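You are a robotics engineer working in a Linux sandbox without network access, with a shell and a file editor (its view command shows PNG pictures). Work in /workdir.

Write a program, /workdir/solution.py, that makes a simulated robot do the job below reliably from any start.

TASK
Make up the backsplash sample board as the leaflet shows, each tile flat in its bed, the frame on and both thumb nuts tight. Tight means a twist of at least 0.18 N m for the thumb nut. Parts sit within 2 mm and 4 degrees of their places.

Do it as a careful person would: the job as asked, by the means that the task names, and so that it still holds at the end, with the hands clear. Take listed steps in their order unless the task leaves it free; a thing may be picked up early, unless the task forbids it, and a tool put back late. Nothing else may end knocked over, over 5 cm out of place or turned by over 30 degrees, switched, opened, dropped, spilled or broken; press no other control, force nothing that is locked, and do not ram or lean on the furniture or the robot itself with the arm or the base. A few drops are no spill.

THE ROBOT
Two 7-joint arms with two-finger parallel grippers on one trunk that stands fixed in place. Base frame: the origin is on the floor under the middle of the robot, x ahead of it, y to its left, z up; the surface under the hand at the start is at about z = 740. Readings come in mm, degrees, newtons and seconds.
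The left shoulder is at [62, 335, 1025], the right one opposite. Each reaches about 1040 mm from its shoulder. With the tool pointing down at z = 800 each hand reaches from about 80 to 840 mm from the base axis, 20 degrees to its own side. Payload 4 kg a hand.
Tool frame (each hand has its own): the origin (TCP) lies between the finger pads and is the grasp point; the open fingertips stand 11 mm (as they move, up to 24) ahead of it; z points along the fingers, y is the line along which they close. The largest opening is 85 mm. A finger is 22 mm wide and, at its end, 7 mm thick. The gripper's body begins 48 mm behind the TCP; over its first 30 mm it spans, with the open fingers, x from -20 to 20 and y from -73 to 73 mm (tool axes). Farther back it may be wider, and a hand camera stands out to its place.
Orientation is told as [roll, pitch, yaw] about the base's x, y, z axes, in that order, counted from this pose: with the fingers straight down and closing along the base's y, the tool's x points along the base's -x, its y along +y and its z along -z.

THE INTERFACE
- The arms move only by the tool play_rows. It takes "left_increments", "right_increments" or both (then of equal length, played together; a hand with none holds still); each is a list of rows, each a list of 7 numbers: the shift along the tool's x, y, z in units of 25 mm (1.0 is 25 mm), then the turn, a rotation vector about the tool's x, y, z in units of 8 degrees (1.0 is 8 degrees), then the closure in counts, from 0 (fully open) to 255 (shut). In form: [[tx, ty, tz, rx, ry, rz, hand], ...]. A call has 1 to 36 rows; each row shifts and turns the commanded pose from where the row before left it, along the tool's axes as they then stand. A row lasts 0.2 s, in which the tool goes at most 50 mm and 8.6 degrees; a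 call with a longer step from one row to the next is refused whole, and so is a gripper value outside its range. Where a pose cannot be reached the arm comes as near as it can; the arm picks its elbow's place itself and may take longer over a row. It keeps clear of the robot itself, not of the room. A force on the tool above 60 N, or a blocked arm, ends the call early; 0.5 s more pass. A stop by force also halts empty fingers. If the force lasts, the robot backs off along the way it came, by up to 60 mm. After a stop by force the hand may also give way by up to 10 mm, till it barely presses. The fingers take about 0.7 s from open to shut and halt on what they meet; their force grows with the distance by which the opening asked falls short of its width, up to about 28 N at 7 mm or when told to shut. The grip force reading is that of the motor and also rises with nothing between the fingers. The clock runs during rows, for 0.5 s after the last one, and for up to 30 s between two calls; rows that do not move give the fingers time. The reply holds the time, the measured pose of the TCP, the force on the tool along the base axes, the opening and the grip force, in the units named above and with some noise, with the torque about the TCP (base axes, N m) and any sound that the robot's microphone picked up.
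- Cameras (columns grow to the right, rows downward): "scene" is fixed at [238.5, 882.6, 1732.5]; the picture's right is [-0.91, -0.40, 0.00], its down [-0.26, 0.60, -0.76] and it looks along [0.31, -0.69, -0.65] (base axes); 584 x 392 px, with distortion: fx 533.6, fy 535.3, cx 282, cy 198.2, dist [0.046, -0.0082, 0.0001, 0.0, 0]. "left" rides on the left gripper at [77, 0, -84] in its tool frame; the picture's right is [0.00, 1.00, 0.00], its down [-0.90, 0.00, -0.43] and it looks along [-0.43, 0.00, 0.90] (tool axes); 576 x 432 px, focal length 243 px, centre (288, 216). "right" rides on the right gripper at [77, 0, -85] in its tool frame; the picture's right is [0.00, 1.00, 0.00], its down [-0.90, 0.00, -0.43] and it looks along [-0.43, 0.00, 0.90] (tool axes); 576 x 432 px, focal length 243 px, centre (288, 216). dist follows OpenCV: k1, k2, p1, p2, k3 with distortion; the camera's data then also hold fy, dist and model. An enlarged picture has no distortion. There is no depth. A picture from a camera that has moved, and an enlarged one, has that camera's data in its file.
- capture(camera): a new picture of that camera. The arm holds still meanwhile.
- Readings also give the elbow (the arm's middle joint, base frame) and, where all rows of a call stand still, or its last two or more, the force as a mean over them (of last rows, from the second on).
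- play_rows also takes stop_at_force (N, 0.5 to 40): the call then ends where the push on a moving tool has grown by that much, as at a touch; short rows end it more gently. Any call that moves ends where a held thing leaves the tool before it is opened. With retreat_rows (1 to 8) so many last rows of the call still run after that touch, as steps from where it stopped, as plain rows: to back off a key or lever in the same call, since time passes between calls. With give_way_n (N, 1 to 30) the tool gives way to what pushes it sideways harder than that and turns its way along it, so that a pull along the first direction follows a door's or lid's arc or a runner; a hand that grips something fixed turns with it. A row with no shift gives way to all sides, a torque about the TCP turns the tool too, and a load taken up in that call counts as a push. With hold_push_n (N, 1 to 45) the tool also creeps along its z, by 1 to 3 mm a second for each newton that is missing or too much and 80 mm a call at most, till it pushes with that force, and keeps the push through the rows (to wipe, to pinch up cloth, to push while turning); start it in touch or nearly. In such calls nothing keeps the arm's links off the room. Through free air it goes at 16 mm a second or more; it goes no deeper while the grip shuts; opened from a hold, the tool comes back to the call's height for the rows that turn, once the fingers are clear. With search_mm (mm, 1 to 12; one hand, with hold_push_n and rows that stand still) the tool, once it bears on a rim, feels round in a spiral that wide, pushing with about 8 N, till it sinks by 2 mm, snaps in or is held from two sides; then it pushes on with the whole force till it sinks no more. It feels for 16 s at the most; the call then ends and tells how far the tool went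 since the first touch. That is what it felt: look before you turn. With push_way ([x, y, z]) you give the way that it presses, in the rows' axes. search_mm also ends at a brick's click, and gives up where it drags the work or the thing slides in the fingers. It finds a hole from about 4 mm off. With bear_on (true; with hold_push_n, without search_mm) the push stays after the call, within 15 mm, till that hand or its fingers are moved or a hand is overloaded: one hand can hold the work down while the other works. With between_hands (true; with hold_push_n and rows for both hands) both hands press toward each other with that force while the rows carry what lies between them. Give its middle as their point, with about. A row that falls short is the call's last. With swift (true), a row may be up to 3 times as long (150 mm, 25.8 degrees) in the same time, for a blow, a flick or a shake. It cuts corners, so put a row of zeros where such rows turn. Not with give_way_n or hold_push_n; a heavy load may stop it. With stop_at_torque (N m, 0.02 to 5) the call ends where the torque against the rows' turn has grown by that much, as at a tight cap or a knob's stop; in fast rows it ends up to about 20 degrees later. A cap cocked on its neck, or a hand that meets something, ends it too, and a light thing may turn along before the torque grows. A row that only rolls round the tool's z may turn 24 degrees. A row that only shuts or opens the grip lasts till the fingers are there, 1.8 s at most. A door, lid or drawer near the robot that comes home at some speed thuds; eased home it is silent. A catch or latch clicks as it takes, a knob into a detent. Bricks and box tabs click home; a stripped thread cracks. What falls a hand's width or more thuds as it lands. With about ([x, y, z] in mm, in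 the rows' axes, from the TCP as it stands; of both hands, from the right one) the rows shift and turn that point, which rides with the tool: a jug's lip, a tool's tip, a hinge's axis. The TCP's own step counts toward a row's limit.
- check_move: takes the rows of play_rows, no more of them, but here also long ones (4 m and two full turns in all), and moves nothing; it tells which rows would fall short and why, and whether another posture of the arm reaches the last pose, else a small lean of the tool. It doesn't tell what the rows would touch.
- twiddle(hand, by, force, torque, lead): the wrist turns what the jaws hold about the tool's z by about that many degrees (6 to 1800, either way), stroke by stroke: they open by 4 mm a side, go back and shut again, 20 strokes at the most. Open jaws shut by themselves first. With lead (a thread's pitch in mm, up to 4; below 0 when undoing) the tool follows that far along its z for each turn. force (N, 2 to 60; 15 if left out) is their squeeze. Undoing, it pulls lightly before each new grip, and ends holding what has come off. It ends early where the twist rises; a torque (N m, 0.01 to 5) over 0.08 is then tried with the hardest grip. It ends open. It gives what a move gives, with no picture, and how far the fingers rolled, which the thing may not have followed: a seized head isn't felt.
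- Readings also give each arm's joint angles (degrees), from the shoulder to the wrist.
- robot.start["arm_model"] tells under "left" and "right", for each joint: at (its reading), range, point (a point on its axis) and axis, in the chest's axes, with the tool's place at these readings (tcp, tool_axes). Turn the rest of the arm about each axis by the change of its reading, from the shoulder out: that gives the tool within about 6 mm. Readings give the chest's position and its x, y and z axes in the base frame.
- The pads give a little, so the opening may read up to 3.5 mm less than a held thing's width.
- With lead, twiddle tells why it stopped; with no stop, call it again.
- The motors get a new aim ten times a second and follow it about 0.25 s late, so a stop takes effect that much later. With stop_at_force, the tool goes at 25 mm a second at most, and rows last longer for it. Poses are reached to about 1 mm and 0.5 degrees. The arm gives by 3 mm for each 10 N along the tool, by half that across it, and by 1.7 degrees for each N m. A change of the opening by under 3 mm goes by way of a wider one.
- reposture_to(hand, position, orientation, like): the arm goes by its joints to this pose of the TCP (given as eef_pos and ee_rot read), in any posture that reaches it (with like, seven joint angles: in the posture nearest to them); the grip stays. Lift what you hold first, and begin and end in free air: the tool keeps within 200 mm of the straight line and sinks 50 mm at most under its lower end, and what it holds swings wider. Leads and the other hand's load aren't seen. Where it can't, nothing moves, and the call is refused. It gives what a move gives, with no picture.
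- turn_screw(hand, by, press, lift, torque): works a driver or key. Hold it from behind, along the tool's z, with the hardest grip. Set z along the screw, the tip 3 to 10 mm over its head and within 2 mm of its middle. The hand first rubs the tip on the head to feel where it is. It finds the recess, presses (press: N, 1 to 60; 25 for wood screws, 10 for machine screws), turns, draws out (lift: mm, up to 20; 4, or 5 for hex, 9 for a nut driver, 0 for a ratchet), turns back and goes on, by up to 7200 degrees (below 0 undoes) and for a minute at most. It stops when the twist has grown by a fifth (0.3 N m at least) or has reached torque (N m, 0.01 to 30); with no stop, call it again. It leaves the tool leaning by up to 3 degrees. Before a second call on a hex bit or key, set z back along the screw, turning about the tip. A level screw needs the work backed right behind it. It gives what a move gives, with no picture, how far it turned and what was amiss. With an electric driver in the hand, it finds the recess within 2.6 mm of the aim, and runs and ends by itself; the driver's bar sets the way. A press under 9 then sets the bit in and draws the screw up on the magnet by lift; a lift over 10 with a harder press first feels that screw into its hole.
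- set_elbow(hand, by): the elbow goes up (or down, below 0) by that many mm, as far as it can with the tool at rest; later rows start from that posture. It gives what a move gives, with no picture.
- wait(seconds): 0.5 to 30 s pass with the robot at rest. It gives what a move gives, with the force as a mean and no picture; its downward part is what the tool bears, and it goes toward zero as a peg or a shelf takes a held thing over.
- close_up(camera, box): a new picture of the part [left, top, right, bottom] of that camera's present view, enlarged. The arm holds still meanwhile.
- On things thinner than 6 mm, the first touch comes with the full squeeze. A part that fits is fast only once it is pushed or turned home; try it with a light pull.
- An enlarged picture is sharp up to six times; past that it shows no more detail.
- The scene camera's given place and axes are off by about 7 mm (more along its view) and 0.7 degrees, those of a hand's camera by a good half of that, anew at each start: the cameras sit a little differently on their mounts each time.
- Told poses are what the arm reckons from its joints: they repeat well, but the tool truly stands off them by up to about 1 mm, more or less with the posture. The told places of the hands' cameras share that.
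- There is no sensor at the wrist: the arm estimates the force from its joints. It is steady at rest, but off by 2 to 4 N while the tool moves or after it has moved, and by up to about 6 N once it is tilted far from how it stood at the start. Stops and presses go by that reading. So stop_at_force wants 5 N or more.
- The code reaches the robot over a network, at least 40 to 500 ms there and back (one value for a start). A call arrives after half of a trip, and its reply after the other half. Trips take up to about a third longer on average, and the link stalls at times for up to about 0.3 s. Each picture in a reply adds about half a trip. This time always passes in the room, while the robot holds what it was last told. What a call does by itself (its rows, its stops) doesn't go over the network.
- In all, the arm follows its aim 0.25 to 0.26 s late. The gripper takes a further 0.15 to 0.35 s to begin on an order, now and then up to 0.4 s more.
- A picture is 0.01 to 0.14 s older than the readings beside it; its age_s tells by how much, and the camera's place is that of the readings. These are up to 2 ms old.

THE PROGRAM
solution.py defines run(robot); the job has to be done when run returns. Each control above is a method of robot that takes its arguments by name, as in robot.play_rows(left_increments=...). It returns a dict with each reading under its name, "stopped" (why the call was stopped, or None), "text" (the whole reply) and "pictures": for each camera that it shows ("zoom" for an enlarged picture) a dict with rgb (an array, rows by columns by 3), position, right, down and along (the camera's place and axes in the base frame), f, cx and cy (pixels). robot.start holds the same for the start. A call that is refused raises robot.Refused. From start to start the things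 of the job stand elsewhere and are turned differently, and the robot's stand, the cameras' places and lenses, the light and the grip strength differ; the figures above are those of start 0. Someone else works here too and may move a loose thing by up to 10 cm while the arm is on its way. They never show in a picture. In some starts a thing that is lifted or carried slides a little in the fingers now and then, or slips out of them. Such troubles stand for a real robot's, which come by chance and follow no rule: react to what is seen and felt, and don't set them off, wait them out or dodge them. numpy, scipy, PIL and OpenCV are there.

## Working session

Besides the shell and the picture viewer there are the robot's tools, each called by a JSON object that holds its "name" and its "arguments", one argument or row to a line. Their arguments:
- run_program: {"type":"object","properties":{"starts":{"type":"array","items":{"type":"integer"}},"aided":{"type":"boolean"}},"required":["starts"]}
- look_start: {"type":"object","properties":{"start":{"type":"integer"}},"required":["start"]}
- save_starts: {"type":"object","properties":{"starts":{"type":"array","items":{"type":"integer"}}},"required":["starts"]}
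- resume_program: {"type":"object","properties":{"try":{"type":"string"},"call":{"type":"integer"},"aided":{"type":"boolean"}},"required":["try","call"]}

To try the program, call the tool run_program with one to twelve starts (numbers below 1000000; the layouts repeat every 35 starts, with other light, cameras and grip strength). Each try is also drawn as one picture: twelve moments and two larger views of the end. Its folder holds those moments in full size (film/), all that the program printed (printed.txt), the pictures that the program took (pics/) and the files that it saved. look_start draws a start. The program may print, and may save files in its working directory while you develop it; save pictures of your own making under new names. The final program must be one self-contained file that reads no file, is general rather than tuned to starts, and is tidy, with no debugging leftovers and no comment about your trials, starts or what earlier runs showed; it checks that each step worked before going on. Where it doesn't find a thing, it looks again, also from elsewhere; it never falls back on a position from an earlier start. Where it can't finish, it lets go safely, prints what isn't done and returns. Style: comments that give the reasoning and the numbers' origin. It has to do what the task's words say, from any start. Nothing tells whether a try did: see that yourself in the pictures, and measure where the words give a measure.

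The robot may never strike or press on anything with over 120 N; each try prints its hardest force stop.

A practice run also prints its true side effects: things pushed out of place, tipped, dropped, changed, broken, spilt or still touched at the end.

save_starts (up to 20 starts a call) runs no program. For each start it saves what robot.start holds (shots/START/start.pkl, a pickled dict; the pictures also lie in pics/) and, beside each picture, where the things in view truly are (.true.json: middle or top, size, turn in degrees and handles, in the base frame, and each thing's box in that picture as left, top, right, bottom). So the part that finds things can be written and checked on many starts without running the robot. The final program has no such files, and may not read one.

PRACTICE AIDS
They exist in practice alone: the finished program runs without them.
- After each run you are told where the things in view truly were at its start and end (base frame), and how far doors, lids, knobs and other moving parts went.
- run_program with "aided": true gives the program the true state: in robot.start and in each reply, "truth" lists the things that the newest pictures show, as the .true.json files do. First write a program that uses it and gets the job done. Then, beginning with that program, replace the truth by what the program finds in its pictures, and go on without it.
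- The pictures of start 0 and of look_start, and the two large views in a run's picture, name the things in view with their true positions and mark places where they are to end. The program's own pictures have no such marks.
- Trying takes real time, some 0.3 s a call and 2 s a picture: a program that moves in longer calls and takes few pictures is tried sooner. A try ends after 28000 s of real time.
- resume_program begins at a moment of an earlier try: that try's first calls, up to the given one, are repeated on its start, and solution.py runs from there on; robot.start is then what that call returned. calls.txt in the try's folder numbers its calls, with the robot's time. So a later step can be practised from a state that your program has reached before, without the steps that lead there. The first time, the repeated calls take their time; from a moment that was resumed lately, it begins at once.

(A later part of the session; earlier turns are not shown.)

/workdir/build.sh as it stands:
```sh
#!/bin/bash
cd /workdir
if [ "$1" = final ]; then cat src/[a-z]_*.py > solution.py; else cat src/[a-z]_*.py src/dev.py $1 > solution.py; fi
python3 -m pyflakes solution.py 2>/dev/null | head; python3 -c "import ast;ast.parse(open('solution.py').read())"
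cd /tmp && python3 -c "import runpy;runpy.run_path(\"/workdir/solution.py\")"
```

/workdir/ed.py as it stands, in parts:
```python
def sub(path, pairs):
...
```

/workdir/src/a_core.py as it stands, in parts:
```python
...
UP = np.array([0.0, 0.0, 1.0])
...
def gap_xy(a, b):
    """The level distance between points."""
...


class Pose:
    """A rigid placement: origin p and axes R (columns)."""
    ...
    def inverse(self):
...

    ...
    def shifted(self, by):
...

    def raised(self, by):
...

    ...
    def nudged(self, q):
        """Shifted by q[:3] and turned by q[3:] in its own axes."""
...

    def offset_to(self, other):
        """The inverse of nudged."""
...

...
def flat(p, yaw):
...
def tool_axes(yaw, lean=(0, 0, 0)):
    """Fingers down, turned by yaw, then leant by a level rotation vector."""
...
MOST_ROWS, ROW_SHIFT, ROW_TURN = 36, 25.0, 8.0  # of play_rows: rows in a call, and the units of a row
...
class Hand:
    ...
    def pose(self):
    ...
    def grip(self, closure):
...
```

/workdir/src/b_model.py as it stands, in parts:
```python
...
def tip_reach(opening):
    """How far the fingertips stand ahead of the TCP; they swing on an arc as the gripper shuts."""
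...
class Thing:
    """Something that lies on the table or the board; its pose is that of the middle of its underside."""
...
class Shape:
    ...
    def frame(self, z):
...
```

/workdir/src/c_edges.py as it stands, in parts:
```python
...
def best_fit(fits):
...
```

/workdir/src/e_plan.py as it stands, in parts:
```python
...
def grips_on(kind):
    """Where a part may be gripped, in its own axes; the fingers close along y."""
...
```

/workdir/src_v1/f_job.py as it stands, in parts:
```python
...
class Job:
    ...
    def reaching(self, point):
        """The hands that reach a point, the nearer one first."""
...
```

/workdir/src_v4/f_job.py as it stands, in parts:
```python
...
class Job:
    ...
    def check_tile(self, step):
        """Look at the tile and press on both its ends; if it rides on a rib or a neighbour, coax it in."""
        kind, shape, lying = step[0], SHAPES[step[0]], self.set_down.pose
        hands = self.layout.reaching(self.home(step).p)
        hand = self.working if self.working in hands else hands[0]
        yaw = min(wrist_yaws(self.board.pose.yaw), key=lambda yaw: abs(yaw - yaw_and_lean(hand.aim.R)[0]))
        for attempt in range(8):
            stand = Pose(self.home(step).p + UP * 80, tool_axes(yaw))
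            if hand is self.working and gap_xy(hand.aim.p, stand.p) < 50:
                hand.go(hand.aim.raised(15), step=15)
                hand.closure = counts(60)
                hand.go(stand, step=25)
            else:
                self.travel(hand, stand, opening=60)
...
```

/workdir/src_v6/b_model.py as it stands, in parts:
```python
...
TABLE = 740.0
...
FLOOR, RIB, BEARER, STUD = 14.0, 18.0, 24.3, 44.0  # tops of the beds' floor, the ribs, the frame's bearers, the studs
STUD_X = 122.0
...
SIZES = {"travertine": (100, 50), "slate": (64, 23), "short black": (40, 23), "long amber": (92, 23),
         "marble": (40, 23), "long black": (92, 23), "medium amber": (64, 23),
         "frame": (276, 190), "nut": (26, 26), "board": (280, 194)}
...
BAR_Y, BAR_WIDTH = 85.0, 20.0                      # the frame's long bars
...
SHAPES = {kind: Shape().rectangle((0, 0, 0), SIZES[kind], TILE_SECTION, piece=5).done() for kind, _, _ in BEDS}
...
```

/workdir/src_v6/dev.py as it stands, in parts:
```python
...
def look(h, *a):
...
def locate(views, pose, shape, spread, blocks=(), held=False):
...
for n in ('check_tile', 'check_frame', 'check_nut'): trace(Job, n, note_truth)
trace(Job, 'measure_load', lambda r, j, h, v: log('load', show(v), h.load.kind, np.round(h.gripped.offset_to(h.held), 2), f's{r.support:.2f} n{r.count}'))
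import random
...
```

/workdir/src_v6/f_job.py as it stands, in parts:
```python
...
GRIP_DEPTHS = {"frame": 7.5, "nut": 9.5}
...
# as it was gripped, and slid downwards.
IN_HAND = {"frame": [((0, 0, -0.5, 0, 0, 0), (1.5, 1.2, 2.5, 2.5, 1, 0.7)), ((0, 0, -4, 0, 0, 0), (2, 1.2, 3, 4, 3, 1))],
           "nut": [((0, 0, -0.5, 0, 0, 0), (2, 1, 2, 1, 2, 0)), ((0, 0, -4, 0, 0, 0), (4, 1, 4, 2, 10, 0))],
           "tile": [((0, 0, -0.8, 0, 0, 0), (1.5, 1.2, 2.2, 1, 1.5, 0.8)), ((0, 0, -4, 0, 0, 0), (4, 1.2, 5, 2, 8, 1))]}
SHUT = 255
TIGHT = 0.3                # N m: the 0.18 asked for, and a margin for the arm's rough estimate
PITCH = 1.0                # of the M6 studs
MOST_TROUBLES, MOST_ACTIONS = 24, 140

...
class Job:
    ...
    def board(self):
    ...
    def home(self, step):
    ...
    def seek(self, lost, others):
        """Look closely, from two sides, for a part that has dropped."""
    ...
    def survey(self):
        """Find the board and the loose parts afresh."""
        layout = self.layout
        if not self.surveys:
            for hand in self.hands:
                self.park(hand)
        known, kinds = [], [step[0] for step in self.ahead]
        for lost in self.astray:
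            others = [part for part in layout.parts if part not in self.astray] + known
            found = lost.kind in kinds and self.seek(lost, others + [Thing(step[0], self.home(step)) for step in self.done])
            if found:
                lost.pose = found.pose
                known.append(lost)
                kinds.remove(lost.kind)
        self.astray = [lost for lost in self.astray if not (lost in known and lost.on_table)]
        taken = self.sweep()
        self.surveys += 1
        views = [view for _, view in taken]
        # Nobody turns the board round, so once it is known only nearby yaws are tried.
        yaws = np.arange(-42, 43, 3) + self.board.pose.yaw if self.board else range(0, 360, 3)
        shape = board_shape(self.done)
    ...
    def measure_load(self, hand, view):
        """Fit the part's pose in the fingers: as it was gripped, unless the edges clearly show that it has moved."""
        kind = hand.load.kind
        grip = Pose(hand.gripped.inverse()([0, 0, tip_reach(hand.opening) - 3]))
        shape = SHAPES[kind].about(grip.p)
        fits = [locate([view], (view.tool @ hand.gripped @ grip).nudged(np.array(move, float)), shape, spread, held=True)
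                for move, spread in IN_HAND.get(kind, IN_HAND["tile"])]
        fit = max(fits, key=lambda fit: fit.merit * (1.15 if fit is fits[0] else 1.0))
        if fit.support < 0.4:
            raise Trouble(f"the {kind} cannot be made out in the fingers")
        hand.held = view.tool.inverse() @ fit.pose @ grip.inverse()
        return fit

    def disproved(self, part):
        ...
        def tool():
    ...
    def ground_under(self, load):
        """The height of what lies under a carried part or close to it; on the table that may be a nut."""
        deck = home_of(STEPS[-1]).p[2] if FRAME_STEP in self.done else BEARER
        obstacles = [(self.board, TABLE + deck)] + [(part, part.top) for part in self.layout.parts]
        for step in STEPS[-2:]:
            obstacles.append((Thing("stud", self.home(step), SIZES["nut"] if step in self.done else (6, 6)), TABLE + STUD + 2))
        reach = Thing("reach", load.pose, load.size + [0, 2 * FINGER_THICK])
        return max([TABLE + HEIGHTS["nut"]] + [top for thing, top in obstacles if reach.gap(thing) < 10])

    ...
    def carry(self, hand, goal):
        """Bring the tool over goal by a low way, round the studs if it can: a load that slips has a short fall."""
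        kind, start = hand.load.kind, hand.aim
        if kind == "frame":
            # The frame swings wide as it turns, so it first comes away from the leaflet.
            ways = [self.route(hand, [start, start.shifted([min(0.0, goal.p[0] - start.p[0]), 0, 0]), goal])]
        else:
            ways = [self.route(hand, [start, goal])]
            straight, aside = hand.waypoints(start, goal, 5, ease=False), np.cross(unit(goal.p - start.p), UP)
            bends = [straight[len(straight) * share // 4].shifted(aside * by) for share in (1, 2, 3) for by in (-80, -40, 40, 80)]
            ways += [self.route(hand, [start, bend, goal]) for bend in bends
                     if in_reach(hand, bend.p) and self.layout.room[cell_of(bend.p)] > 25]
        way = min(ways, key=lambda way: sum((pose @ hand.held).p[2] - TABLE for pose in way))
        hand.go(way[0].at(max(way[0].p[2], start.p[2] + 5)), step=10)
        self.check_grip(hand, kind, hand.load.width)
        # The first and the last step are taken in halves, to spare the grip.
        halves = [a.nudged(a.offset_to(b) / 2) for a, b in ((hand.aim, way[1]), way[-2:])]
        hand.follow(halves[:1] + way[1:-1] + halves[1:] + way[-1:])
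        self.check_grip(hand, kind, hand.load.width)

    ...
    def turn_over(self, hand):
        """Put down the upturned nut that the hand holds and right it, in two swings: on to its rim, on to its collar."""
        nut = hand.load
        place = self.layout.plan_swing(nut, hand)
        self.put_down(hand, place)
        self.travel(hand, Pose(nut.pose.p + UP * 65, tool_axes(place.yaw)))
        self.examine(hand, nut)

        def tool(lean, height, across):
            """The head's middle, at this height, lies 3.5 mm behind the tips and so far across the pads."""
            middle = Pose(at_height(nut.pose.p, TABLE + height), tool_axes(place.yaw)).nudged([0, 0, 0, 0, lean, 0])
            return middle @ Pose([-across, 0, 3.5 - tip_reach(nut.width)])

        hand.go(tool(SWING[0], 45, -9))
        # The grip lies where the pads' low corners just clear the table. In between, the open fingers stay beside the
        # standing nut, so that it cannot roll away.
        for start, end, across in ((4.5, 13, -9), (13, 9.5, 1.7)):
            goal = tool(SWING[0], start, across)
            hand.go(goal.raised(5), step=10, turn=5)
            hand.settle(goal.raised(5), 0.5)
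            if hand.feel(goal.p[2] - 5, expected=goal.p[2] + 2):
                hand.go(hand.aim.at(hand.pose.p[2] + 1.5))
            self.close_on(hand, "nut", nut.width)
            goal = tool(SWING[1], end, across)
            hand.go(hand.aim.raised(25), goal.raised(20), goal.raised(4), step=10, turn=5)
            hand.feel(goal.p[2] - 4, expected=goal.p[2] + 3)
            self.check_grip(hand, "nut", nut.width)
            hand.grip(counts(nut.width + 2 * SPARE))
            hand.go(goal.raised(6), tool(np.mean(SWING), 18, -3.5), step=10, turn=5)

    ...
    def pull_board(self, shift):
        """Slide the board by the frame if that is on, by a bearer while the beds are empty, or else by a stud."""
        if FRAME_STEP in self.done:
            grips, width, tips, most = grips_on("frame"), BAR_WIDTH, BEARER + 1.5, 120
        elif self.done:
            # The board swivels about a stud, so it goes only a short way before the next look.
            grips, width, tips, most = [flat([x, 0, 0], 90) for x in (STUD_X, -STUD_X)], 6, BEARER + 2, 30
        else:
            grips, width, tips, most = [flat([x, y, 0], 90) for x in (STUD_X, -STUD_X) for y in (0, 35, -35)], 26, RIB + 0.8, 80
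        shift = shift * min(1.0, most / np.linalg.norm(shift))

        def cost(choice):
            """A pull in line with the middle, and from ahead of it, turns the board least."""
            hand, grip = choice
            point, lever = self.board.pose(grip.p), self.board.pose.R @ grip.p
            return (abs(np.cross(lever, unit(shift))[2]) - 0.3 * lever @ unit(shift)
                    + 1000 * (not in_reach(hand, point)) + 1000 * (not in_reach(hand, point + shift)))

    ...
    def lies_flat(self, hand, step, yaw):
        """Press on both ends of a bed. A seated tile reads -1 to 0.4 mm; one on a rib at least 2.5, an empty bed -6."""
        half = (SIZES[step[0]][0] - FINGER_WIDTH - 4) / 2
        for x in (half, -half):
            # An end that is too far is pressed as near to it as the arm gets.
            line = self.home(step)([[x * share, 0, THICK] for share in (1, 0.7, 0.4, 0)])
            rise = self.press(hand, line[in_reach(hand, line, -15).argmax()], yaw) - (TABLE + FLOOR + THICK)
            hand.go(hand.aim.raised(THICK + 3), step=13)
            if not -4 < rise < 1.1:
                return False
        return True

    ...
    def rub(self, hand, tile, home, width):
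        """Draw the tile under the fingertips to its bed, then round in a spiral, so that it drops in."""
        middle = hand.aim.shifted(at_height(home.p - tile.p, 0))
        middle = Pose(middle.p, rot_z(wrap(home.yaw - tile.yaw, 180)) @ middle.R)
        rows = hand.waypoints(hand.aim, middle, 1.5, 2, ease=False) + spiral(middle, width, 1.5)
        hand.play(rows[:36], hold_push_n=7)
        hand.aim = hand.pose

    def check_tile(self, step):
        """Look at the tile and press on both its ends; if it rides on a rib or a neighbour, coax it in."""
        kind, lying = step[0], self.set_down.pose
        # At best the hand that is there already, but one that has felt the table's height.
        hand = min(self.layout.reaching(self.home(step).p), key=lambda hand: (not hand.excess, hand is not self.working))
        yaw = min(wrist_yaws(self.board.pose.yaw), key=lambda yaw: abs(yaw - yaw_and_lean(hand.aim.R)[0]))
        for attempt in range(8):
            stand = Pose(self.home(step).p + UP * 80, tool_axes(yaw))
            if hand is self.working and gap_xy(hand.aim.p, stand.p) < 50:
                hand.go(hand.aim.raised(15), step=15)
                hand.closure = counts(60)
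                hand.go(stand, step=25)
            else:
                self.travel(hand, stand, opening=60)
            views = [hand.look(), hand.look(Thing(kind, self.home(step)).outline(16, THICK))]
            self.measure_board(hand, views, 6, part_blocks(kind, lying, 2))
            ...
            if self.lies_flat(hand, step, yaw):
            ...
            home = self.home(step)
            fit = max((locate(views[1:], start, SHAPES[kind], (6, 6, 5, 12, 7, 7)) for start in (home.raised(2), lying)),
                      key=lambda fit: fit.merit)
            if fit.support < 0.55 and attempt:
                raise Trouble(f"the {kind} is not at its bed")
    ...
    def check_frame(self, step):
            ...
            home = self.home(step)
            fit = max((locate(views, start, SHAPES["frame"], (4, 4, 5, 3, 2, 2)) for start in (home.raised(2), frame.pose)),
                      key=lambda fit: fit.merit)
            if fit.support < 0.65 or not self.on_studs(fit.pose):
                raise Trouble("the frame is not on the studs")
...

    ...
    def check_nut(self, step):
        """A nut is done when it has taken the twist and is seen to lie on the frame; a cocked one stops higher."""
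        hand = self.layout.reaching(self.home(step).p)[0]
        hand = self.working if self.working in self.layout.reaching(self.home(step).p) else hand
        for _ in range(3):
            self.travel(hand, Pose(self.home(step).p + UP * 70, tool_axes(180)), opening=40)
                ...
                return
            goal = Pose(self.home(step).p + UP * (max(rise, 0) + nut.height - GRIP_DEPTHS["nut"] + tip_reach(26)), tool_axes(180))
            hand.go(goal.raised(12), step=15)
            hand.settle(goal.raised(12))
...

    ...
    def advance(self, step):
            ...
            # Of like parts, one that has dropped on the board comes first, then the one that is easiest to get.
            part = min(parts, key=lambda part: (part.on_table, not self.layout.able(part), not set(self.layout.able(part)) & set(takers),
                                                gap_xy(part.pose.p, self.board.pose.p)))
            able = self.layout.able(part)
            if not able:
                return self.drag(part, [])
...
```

```bash
cd /workdir; awk 'length>120 {print FILENAME": "FNR": "length}' src/[a-f]_*.py
cat > /tmp/e7.py <<'EOF'
import sys; sys.path.insert(0,'/workdir')
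from ed import sub
sub('/workdir/src/f_job.py', [
(('IN_HAND = {', 'SHUT = 255'),
'''IN_HAND = {"frame": [((0, 0, -0.5, 0, 0, 0), (1.5, 1.2, 2.5, 2.5, 1, 0.7)),
                     ((0, 0, -4, 0, 0, 0), (2, 1.2, 3, 4, 3, 1))],
           "nut": [((0, 0, -0.5, 0, 0, 0), (2, 1, 2, 1, 2, 0)),
                   ((0, 0, -4, 0, 0, 0), (4, 1, 4, 2, 10, 0))],
           "tile": [((0, 0, -0.8, 0, 0, 0), (1.5, 1.2, 2.2, 1, 1.5, 0.8)),
                    ((0, 0, -4, 0, 0, 0), (4, 1.2, 5, 2, 8, 1))]}
'''),
('''        for lost in self.astray:
            others = [part for part in layout.parts if part not in self.astray] + known
            found = lost.kind in kinds and self.seek(lost, others + [Thing(step[0], self.home(step)) for step in self.done])
''','''        others = [part for part in layout.parts if part not in self.astray]
        others += [Thing(step[0], self.home(step)) for step in self.done]
        for lost in self.astray:
            found = lost.kind in kinds and self.seek(lost, others + known)
'''),
('''        fits = [locate([view], (view.tool @ hand.gripped @ grip).nudged(np.array(move, float)), shape, spread, held=True)
''','''        gripped = view.tool @ hand.gripped @ grip
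        fits = [locate([view], gripped.nudged(np.array(move, float)), shape, spread, held=True)
'''),
('''        hand.held = view.tool.inverse() @ fit.pose @ grip.inverse()
        return fit
''','''        hand.held = view.tool.inverse() @ fit.pose @ grip.inverse()
'''),
('''            obstacles.append((Thing("stud", self.home(step), SIZES["nut"] if step in self.done else (6, 6)), TABLE + STUD + 2))
''','''            size = SIZES["nut"] if step in self.done else (STUD_WIDTH, STUD_WIDTH)
            obstacles.append((Thing("stud", self.home(step), size), TABLE + STUD + 2))
'''),
('''            bends = [straight[len(straight) * share // 4].shifted(aside * by) for share in (1, 2, 3) for by in (-80, -40, 40, 80)]
''','''            bends = [straight[len(straight) * quarters // 4].shifted(aside * by)
                     for quarters in (1, 2, 3) for by in (-80, -40, 40, 80)]
'''),
('''        """Put down the upturned nut that the hand holds and right it, in two swings: on to its rim, on to its collar."""
''','''        """Put down the upturned nut that the hand holds, then swing it on to its rim and from there on its collar."""
'''),
('''            grips, width, tips, most = grips_on("frame"), BAR_WIDTH, BEARER + 1.5, 120
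        elif self.done:
            # The board swivels about a stud, so it goes only a short way before the next look.
            grips, width, tips, most = [flat([x, 0, 0], 90) for x in (STUD_X, -STUD_X)], 6, BEARER + 2, 30
        else:
            grips, width, tips, most = [flat([x, y, 0], 90) for x in (STUD_X, -STUD_X) for y in (0, 35, -35)], 26, RIB + 0.8, 80
''','''            grips = grips_on("frame")
            width, tips, most = BAR_WIDTH, BEARER + 1.5, 120
        elif self.done:
            # The board swivels about a stud, so it goes only a short way before the next look.
            grips = [flat([x, 0, 0], 90) for x in (STUD_X, -STUD_X)]
            width, tips, most = STUD_WIDTH, BEARER + 2, 30
        else:
            grips = [flat([x, y, 0], 90) for x in (STUD_X, -STUD_X) for y in (0, 35, -35)]
            width, tips, most = BEARER_WIDTH, RIB + 0.8, 80
'''),
('''        """Press on both ends of a bed. A seated tile reads -1 to 0.4 mm; one on a rib at least 2.5, an empty bed -6."""
''','''        """Press on both ends of a bed: a tile that rides on a rib stands up to 4 mm proud, an empty bed 10 mm deep."""
'''),
('''            if not -4 < rise < 1.1:
''','''            # The arm tells heights to about 1 mm.
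            if not -4 < rise < 1.1:
'''),
('rows[:36], hold_push_n=7','rows[:MOST_ROWS], hold_push_n=7'),
('''        hand = min(self.layout.reaching(self.home(step).p), key=lambda hand: (not hand.excess, hand is not self.working))
        yaw = min(wrist''','''        hands = self.layout.reaching(self.home(step).p)
        hand = min(hands, key=lambda hand: (not hand.excess, hand is not self.working))
        yaw = min(wrist'''),
('''            fit = max((locate(views[1:], start, SHAPES[kind], (6, 6, 5, 12, 7, 7)) for start in (home.raised(2), lying)),
                      key=lambda fit: fit.merit)
''','''            fit = best_fit(locate(views[1:], start, SHAPES[kind], (6, 6, 5, 12, 7, 7))
                           for start in (home.raised(2), lying))
'''),
('''            fit = max((locate(views, start, SHAPES["frame"], (4, 4, 5, 3, 2, 2)) for start in (home.raised(2), frame.pose)),
                      key=lambda fit: fit.merit)
''','''            fit = best_fit(locate(views, start, SHAPES["frame"], (4, 4, 5, 3, 2, 2))
                           for start in (home.raised(2), frame.pose))
'''),
('''        hand = self.layout.reaching(self.home(step).p)[0]
        hand = self.working if self.working in self.layout.reaching(self.home(step).p) else hand
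''','''        hand = min(self.layout.reaching(self.home(step).p), key=lambda hand: hand is not self.working)
'''),
('''            goal = Pose(self.home(step).p + UP * (max(rise, 0) + nut.height - GRIP_DEPTHS["nut"] + tip_reach(26)), tool_axes(180))
''','''            height = max(rise, 0) + nut.height - GRIP_DEPTHS["nut"] + tip_reach(nut.width)
            goal = Pose(self.home(step).p + UP * height, tool_axes(180))
'''),
('''            part = min(parts, key=lambda part: (part.on_table, not self.layout.able(part), not set(self.layout.able(part)) & set(takers),
                                                gap_xy(part.pose.p, self.board.pose.p)))
            able = self.layout.able(part)
''','''            part = min(parts, key=lambda part: (part.on_table, not layout.able(part),
                                                not set(layout.able(part)) & set(takers),
                                                gap_xy(part.pose.p, self.board.pose.p)))
            able = layout.able(part)
'''),
])
sub('/workdir/src/dev.py', [("np.round(h.gripped.offset_to(h.held), 2), f's{r.support:.2f} n{r.count}'))", "np.round(h.gripped.offset_to(h.held), 2)))")])
EOF
python3 /tmp/e7.py; echo ---; awk 'length>120 {print FILENAME": "FNR": "length": "$0}' src/[a-f]_*.py; cat /tmp/x.py; ./build.sh /tmp/x.py; cat t25.py; cat t9.py; cat t28.py
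```

```text
src/f_job.py: 12: 121
src/f_job.py: 125: 124
src/f_job.py: 181: 121
src/f_job.py: 282: 127
src/f_job.py: 306: 130
src/f_job.py: 346: 121
src/f_job.py: 441: 128
src/f_job.py: 564: 121
src/f_job.py: 580: 121
src/f_job.py: 631: 124
src/f_job.py: 692: 130
src/f_job.py: 738: 137
---
MOST_TROUBLES = 10
# first surveys of saved runs: parts found vs truth
from tl import *
import collections
for run in sys.argv[1:]:
    V=loadpk(run); M={v.d['hand']:v.tool.inverse()@v.camera for v in V[11:]}
    views=V[:5]
    for v in views: v.camera=v.tool@M.get(v.d['hand'],MOUNT)
    T={}
    for v in views:
        for t in v.d['truth'] or []: T[t['name'],tuple(np.round(t['centre']))]=t
    T=list(T.values()); b=[t for t in T if 'board' in t['name']][0]
    board=Thing('board',tp(b)); kinds=[st[0] for st in STEPS]
    parts,top=find_parts(views,board,kinds,[],[],np.zeros(CELLS),[])
    bad=[(p.kind,p.pose.p[:2].round(),round(min(gap_xy(t['centre'],p.pose.p) for t in T if abs(t['size'][0]-p.size[0])<3))) for p in parts if min(gap_xy(t['centre'],p.pose.p) for t in T if abs(t['size'][0]-p.size[0])<3)>9]
    print(run,len(parts),'bad',bad,'missing',list(collections.Counter(kinds)-collections.Counter(p.kind for p in parts)))
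from tl import *
import lay
class FakeHand:
    def __init__(s,n): s.name=n;s.side=1 if n=='left' else -1;s.shoulder=np.array([62,335*s.side,1025.]);s.load=None
def kind_of(t,seen):
    n=t['name'];l=t['size'][0]
    if 'trav' in n: return 'travertine'
    for k in('frame','nut','board','slate','marble'):
        if k in n: return k
    if 'glass' in n: return {40:'short black',64:'medium amber'}.get(l) or ('long amber' if 'long amber' not in seen else 'long black')
class Mock(Job):
    def __init__(s,T,rng):
        s.left,s.right=s.hands=[FakeHand('left'),FakeHand('right')];s.layout=Layout(s.hands);s.done=[];s.set_down=None;s.astray=[];s.doubts=[];s.acts=[];s.moved=np.zeros(3)
        ks=[];s.rng=rng
        for t in T:
            k=kind_of(t,ks);ks.append(k)
            if k=='board': s.layout.board=Thing(k,tp(t))
            elif k: s.layout.parts.append(Thing(k,tp(t).shifted(np.r_[rng.normal(0,1.2,2),0])))
        if int(sys.argv[1])>=1000:
            old=list(s.layout.parts); ys=[p.pose.p[1] for p in old if p.kind not in('frame','nut')]; xs=min(p.outline()[:,0].min() for p in old+[s.board])
            sh=np.r_[0,rng.uniform(-40,40),0]
            for p in old+[s.board]: p.pose=p.pose.shifted(sh)
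            new=[p for p in old if p.kind in('frame','nut')]
            for p in old:
                if p in new: continue
                for _ in range(3000):
                    p.pose=flat([rng.triangular(520,560,950),rng.uniform(min(ys)-30,s.board.pose.p[1]+50)+sh[1],740],rng.uniform(0,180))
                    if p.outline()[:,0].min()>max(xs,510) and all(p.gap(q)>18 for q in new+[s.board]) and not(p.pose.p[0]>800 and abs(p.pose.p[1]-s.board.pose.p[1])<230): break
                new.append(p)
        need=[st[0] for st in STEPS]
        for p in s.layout.parts: need.remove(p.kind)
        s.missing=need
        pts=np.concatenate([t.outline(-12) for t in s.layout.parts+[s.board]])
        X,Y=(CORNER+CELL*np.stack(np.indices(CELLS),-1)).transpose(2,0,1)
        front=542 if pts[:,0].min()>545 else 492
        s.layout.add_table((X>front)&(Y>pts[:,1].min())&(Y<pts[:,1].max())&~((X>s.board.outline()[:,0].max()+25)&(X>815)&(abs(Y-s.board.pose.p[1])<200)))
    def pick(s,h,p,g,yaw=None): assert in_reach(h,p.pose(g.p),-1); s.layout.parts.remove(p); s.acts.append(h.name[0].upper()+(f'[{g.p[0]:.0f}]' if g.p[0] else ''))
    def transfer(s,hand,part,place): s.acts.append('e' if s.ctx!='h' else 'h'); part.pose=place.shifted(np.r_[s.rng.normal(0,1,2),0])
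    def hand_over(s,part,hands): s.ctx='h'; Job.hand_over(s,part,hands)
    def slide(s,hand,part,sh): s.acts.append(f'd({part.kind[:2]}{np.linalg.norm(sh):.0f})'); part.pose=flat(part.pose.p+sh+np.r_[s.rng.normal(0,1.5,2),0],part.pose.yaw+s.rng.normal(0,1 if part.kind=='frame' else 4))
    def clear_away(s,b,kc,depth=0):
        if sys.argv[2:]: print(depth,[(p.kind,p.pose.p[:2].round(),len(s.layout.able(p))) for p in b],[(z.kind,z.pose.p[:2].round()) for z in kc[-1:]])
        s.ctx='e'; Job.clear_away(s,b,kc,depth)
    def pull_board(s,sh): s.acts.append(f'B{sh[:2].astype(int).tolist()}'); s.board.pose=flat(s.board.pose.p+sh+np.r_[s.rng.normal(0,2,2),0],s.board.pose.yaw+s.rng.normal(0,2)); s.moved+=sh; s.acts.append(f'o{-5-s.layout.edge_room(s.board,(0,0,0)):.0f} ')
    lay_tile=put_frame=put_nut=lambda s,h,st:setattr(s,'set_down',Thing(st[0],s.home(st)))
    check_tile=check_frame=check_nut=lambda s,st:None
for n in (map(int,sys.argv[2:]) if sys.argv[2:] else range(35)):
    t0=time.time();m=Mock(lay.things(n),np.random.default_rng(n+int(sys.argv[1])))
    try:
        for i in range(100):
            ahead=[st for st in STEPS if st not in m.done]
            if not ahead: break
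            if ahead[0][0] in m.missing and not [p for p in m.layout.parts if p.kind==ahead[0][0]] and not m.set_down: m.done.append(ahead[0]);m.acts.append('-');continue
            m.advance(ahead[0])
        else: m.acts.append('LOOP')
    except Trouble as t: m.acts.append(f'TROUBLE {t}')
    print(n,''.join(m.acts),round(np.linalg.norm(m.moved)),f'{time.time()-t0:.1f}s')
from tl import *
for run in sys.argv[1:]:
    V=loadpk(run)
    for v in V:
        if 'check_frame' not in v.tag: continue
        d=v.d; B=Pose(*d['board']); done=[tuple(s) for s in d['done']]
        fr=B@home_of(FRAME_STEP)
        for off in ((0,0,0),(4,-3,1.5)):
            B2=B.nudged([off[0],off[1],0,0,0,off[2]])
            f=locate([v],B2.at(TABLE-.3),board_shape(done),(8,8,0,.3,.3,4),part_blocks('frame',B2@home_of(FRAME_STEP),3))
            g=locate([v],(f.pose@home_of(FRAME_STEP)).raised(2),SHAPES['frame'],(4,4,5,3,2,2))
            print(run,v.n,S(f,B),'frame',S(g,f.pose@home_of(FRAME_STEP)))
```

```bash
cd /workdir; cat tl.py | head -30; ls runs | tail -14; nproc; (time python3 t25.py $(ls runs | grep ^022) 2>&1 | tail -14) 2>&1; python3 t28.py $(ls runs | grep ^022 | head -3) 2>&1 | tail; timeout 400 python3 t9.py 1 2>&1 | tail -36
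```

```text
# dev loader
import glob,pickle,json,sys,time,itertools
for f in sorted(glob.glob('/workdir/src/[a-z]_*.py')): exec(compile(open(f).read(),f,'exec'))
def mkview(d,mount=None):
    tool=Pose(*d['tool']); m=mount or (tool.inverse()@Pose(*d['camera']))
    v=View(dict(rgb=d['rgb'],f=d['f'],cx=d['centre'][0]+.5,cy=d['centre'][1]+.5),tool,m,d['opening']); v.tag=d['tag']; v.d=d
    return v
def load(run,mount=None): return [mkview(d,mount) for d in pickle.load(open(glob.glob(f'/workdir/runs/{run}/views.pkl')[0],'rb'))]
def canvas(v,k=2): return cv2.resize(v.rgb[:,:,::-1],None,fx=k,fy=k,interpolation=cv2.INTER_CUBIC)
def dl(im,v,a,b,col,k=2):
    u=(v.project(np.array([a,b]))+.5)*k-.5
    if abs(u).max()<1e4: cv2.line(im,tuple(int(x*16) for x in u[0]),tuple(int(x*16) for x in u[1]),col,1,cv2.LINE_AA,4)
def dshape(im,v,pose,sh,col=(0,0,255),k=2):
    for p,h in zip(sh.points,sh.halves): dl(im,v,pose(p-h*.5),pose(p+h*.5),col,k)
def dblock(im,v,b,col=(0,255,0),k=2):
    for s in itertools.product((1,-1),repeat=3):
        for i in range(3):
            if s[i]>0:
                t=np.array(s);t[i]=-1;dl(im,v,b.pose(b.half*s),b.pose(b.half*t),col,k)
def tile_ims(ims,cols,out):
    ims=list(ims)
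    while len(ims)%cols: ims.append(ims[0]*0)
    cv2.imwrite(out,np.vstack([np.hstack(ims[i:i+cols]) for i in range(0,len(ims),cols)]))
def P(p): return f'{np.round(p.p,2).tolist()} yaw {p.yaw:.2f} tilt {p.tilt:.2f}'
np.set_printoptions(suppress=True,linewidth=200)
S11=(2,5,8,14,20,26,27,31,34,56)
def truth11(s): return pickle.load(open(f'runs/011_start{s}/truth.pkl','rb'))
def tp(t): return flat([*t['centre'][:2],t['foot_top_z'][0]],t['yaw'])
def S(f,ref): return f'{np.round(ref.offset_to(f.pose),2)} s{f.support:.2f} n{f.count}'
def resid(v,pose,sh,bl=(),held=False,reach=.6,key=None):
020_start9
021_start14
022_start13
022_start14
022_start16
022_start17
022_start18
022_start23
022_start24
022_start25
022_start28
022_start29
022_start30
022_start32
2
022_start13 13 bad [] missing []
022_start14 13 bad [] missing []
022_start16 13 bad [] missing []
022_start17 13 bad [] missing []
022_start18 13 bad [] missing []
022_start23 13 bad [] missing []
022_start24 13 bad [] missing []
022_start25 13 bad [] missing []
022_start28 12 bad [] missing ['marble']
022_start29 13 bad [] missing []
022_start30 13 bad [] missing []
022_start32 13 bad [] missing []

real	1m15.965s
user	1m13.867s
sys	0m1.891s
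022_start13 112 [-0.42  0.08 -0.01 -0.27  0.    0.24] s0.79 n108 frame [ 0.25 -0.44 -0.69  0.31  0.11 -0.38] s1.00 n198
022_start13 112 [-0.4  -0.   -0.03 -0.31 -0.05  0.24] s0.78 n107 frame [ 0.25 -0.37 -0.67  0.34  0.16 -0.38] s1.00 n198
022_start14 88 [-0.58 -0.7  -0.01 -0.33  0.03 -0.27] s0.69 n94 frame [ 0.03 -0.32 -1.19  0.47 -0.01  0.15] s0.91 n163
022_start14 88 [-0.58 -0.71 -0.02 -0.32  0.04 -0.24] s0.66 n93 frame [ 0.02 -0.31 -1.18  0.47 -0.02  0.13] s0.92 n164
022_start14 95 [-1.84 -0.98 -0.29 -0.22  0.11 -0.5 ] s0.74 n86 frame [ 0.82 -1.48 -1.02  0.43  0.1  -0.14] s0.96 n129
022_start14 95 [-1.79 -1.02 -0.31 -0.27 -0.01 -0.46] s0.75 n95 frame [ 0.8  -1.47 -1.    0.49  0.21 -0.18] s0.96 n129
022_start16 84 [ 0.26 -0.75  0.01  0.02  0.01  0.23] s0.65 n89 frame [ 0.3  -0.4   0.02  0.08  0.41  0.07] s0.96 n178
022_start16 84 [ 0.22 -0.78  0.01  0.02 -0.    0.25] s0.67 n93 frame [ 0.35 -0.38  0.02  0.09  0.42  0.05] s0.96 n178
0 RRRRRRRRd(tr30)Rd(tr150)RLLd(nu143)hR 0 0.4s
1 eB[-48, 0]o-25 RRd(sl76)RRRRRRd(tr10)Rd(tr170)RLLhR 48 1.2s
2 eB[-64, 0]o-53 Rd(tr40)RRRRRRRd(tr170)Rd(tr201)RLLhR 64 0.9s
3 eeB[-120, 0]o7 ehLRhLRRRLd(me157)RRRLLL 120 2.2s
4 B[-32, 0]o-13 ehLRhLd(sh63)RRd(ma30)RRd(me153)RRd(tr160)RLLL 32 1.0s
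5 B[-72, 24]o15 RhLRRhLd(ma95)RRLRd(tr98)RLB[0, 136]o21 Ld(nu36)L 175 0.7s
6 B[-40, -24]o15 RRd(sl81)Rd(sh70)RRRRRRd(tr102)RLB[0, -80]o15 LhR 111 0.7s
7 B[-64, -8]o-1 eehLRRRRd(ma20)RRRRd(tr114)RLL- 64 1.1s
8 eB[-40, 0]o-71 LLLed(sh85)hLLhLLed(me155)LLd(tr45)hLLLL 40 2.0s
9 B[-64, 0]o7 ehLRRd(sh110)RRRRRd(tr54)Rd(tr41)RLLL 64 1.0s
10 eB[-96, 0]o-1 ehLRRRRRRLRRLLL 96 1.3s
11 eB[-80, -8]o3 ed(me51)hLRRd(sh80)LRRLRd(tr20)Rd(tr92)RLLd(nu50)L 80 1.7s
12 eeB[-80, -8]o-3 eehLRRLRRRRd(tr60)Rd(tr76)RLLL 80 2.7s
13 eB[-88, -16]o-9 RRRRRRRRd(tr41)Rd(tr82)RLLhR 89 1.1s
14 B[-24, 8]o15 RRhLRRhLRLd(tr67)hLd(tr100)RLB[0, 160]o19 LL 170 0.8s
15 eB[-88, 0]o-37 eehLRhLRRhLd(tr70)d(lo94)RRRRLLL 88 1.7s
16 B[-32, 8]o-17 RRRRRRRRRd(tr140)RLLd(nu42)hR 33 0.6s
17 B[-32, 0]o-53 hLhLhLd(tr54)d(sh184)LLhLhLLhLd(tr36)RLLL 32 1.3s
18 eB[-88, 8]o3 eehLRRRRRRRd(tr60)Rd(tr70)RLLL 88 1.5s
19 B[-40, -24]o15 RhLRd(sh100)RhLd(ma60)RRLRd(tr50)RLB[0, 112]o15 LL 97 0.9s
20 eB[-24, 16]o-63 ehLd(tr40)hLhLLLhLhLLd(tr184)hLd(tr143)RLLL 29 1.9s
21 B[-16, -16]o-13 RRd(sl170)RRRRRRRd(tr95)RLB[-24, -104]o7 hRd(nu76)hR 126 0.8s
22 eB[-48, -80]o7 RRRd(tr63)d(sh122)RRRed(lo67)RRRd(tr200)RLB[-8, -128]o11 RhR 215 1.4s
23 eB[-80, -8]o13 eehLRRd(sh149)RRRRRd(tr58)Rd(tr90)RLLL 80 1.9s
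24 eB[-80, -32]o1 RRRd(sh73)RRLd(lo211)RRRd(tr100)RLLL 86 1.3s
25 eeB[-88, -24]o-11 RRRRRRRRd(tr40)Rd(tr133)RLLhR 91 1.6s
26 B[-32, 8]o19 Rd(tr143)RRd(sh240)RRRRRd(tr28)Rd(tr187)RLhRL 33 0.7s
27 B[-24, 8]o-11 hLRLd(sh175)LLhLhLLd(tr114)Ld(tr219)LLeB[-24, 56]o21 LL 80 1.0s
28 eB[-24, 0]o-31 RRRRRRRRd(tr92)Rd(tr110)RLLd(nu136)hR 24 0.9s
29 eB[-80, 0]o5 ehLRRLRRd(lo50)RRd(tr20)Rd(tr160)RLLL 80 1.6s
30 eeB[-56, -16]o-29 Rd(tr40)RRRRRRRd(tr150)Rd(tr72)RLLhR 58 1.2s
31 eB[-56, 24]o-63 ehLhLLLLhLhLLd(tr158)Ld(tr120)RL[-25]Ld(nu89)L 61 1.8s
32 B[-8, 16]o-59 hLhLhLLLhLd(lo204)LLd(tr60)hLd(tr42)RLLL 18 1.2s
33 B[-80, 8]o1 ehLRhLd(sh144)RRRLRd(tr140)Rd(tr40)RLLL 80 1.3s
34 eeB[-96, 24]o9 Rd(tr157)RRRRRRRd(tr136)Rd(tr126)RLLd(nu36)hR 99 1.2s
```

```bash
cd /workdir; rm -rf src_v7; cp -r src src_v7; echo "" > /tmp/x.py; ./build.sh /tmp/x.py; wc -l solution.py
```

```text
2135 solution.py
```

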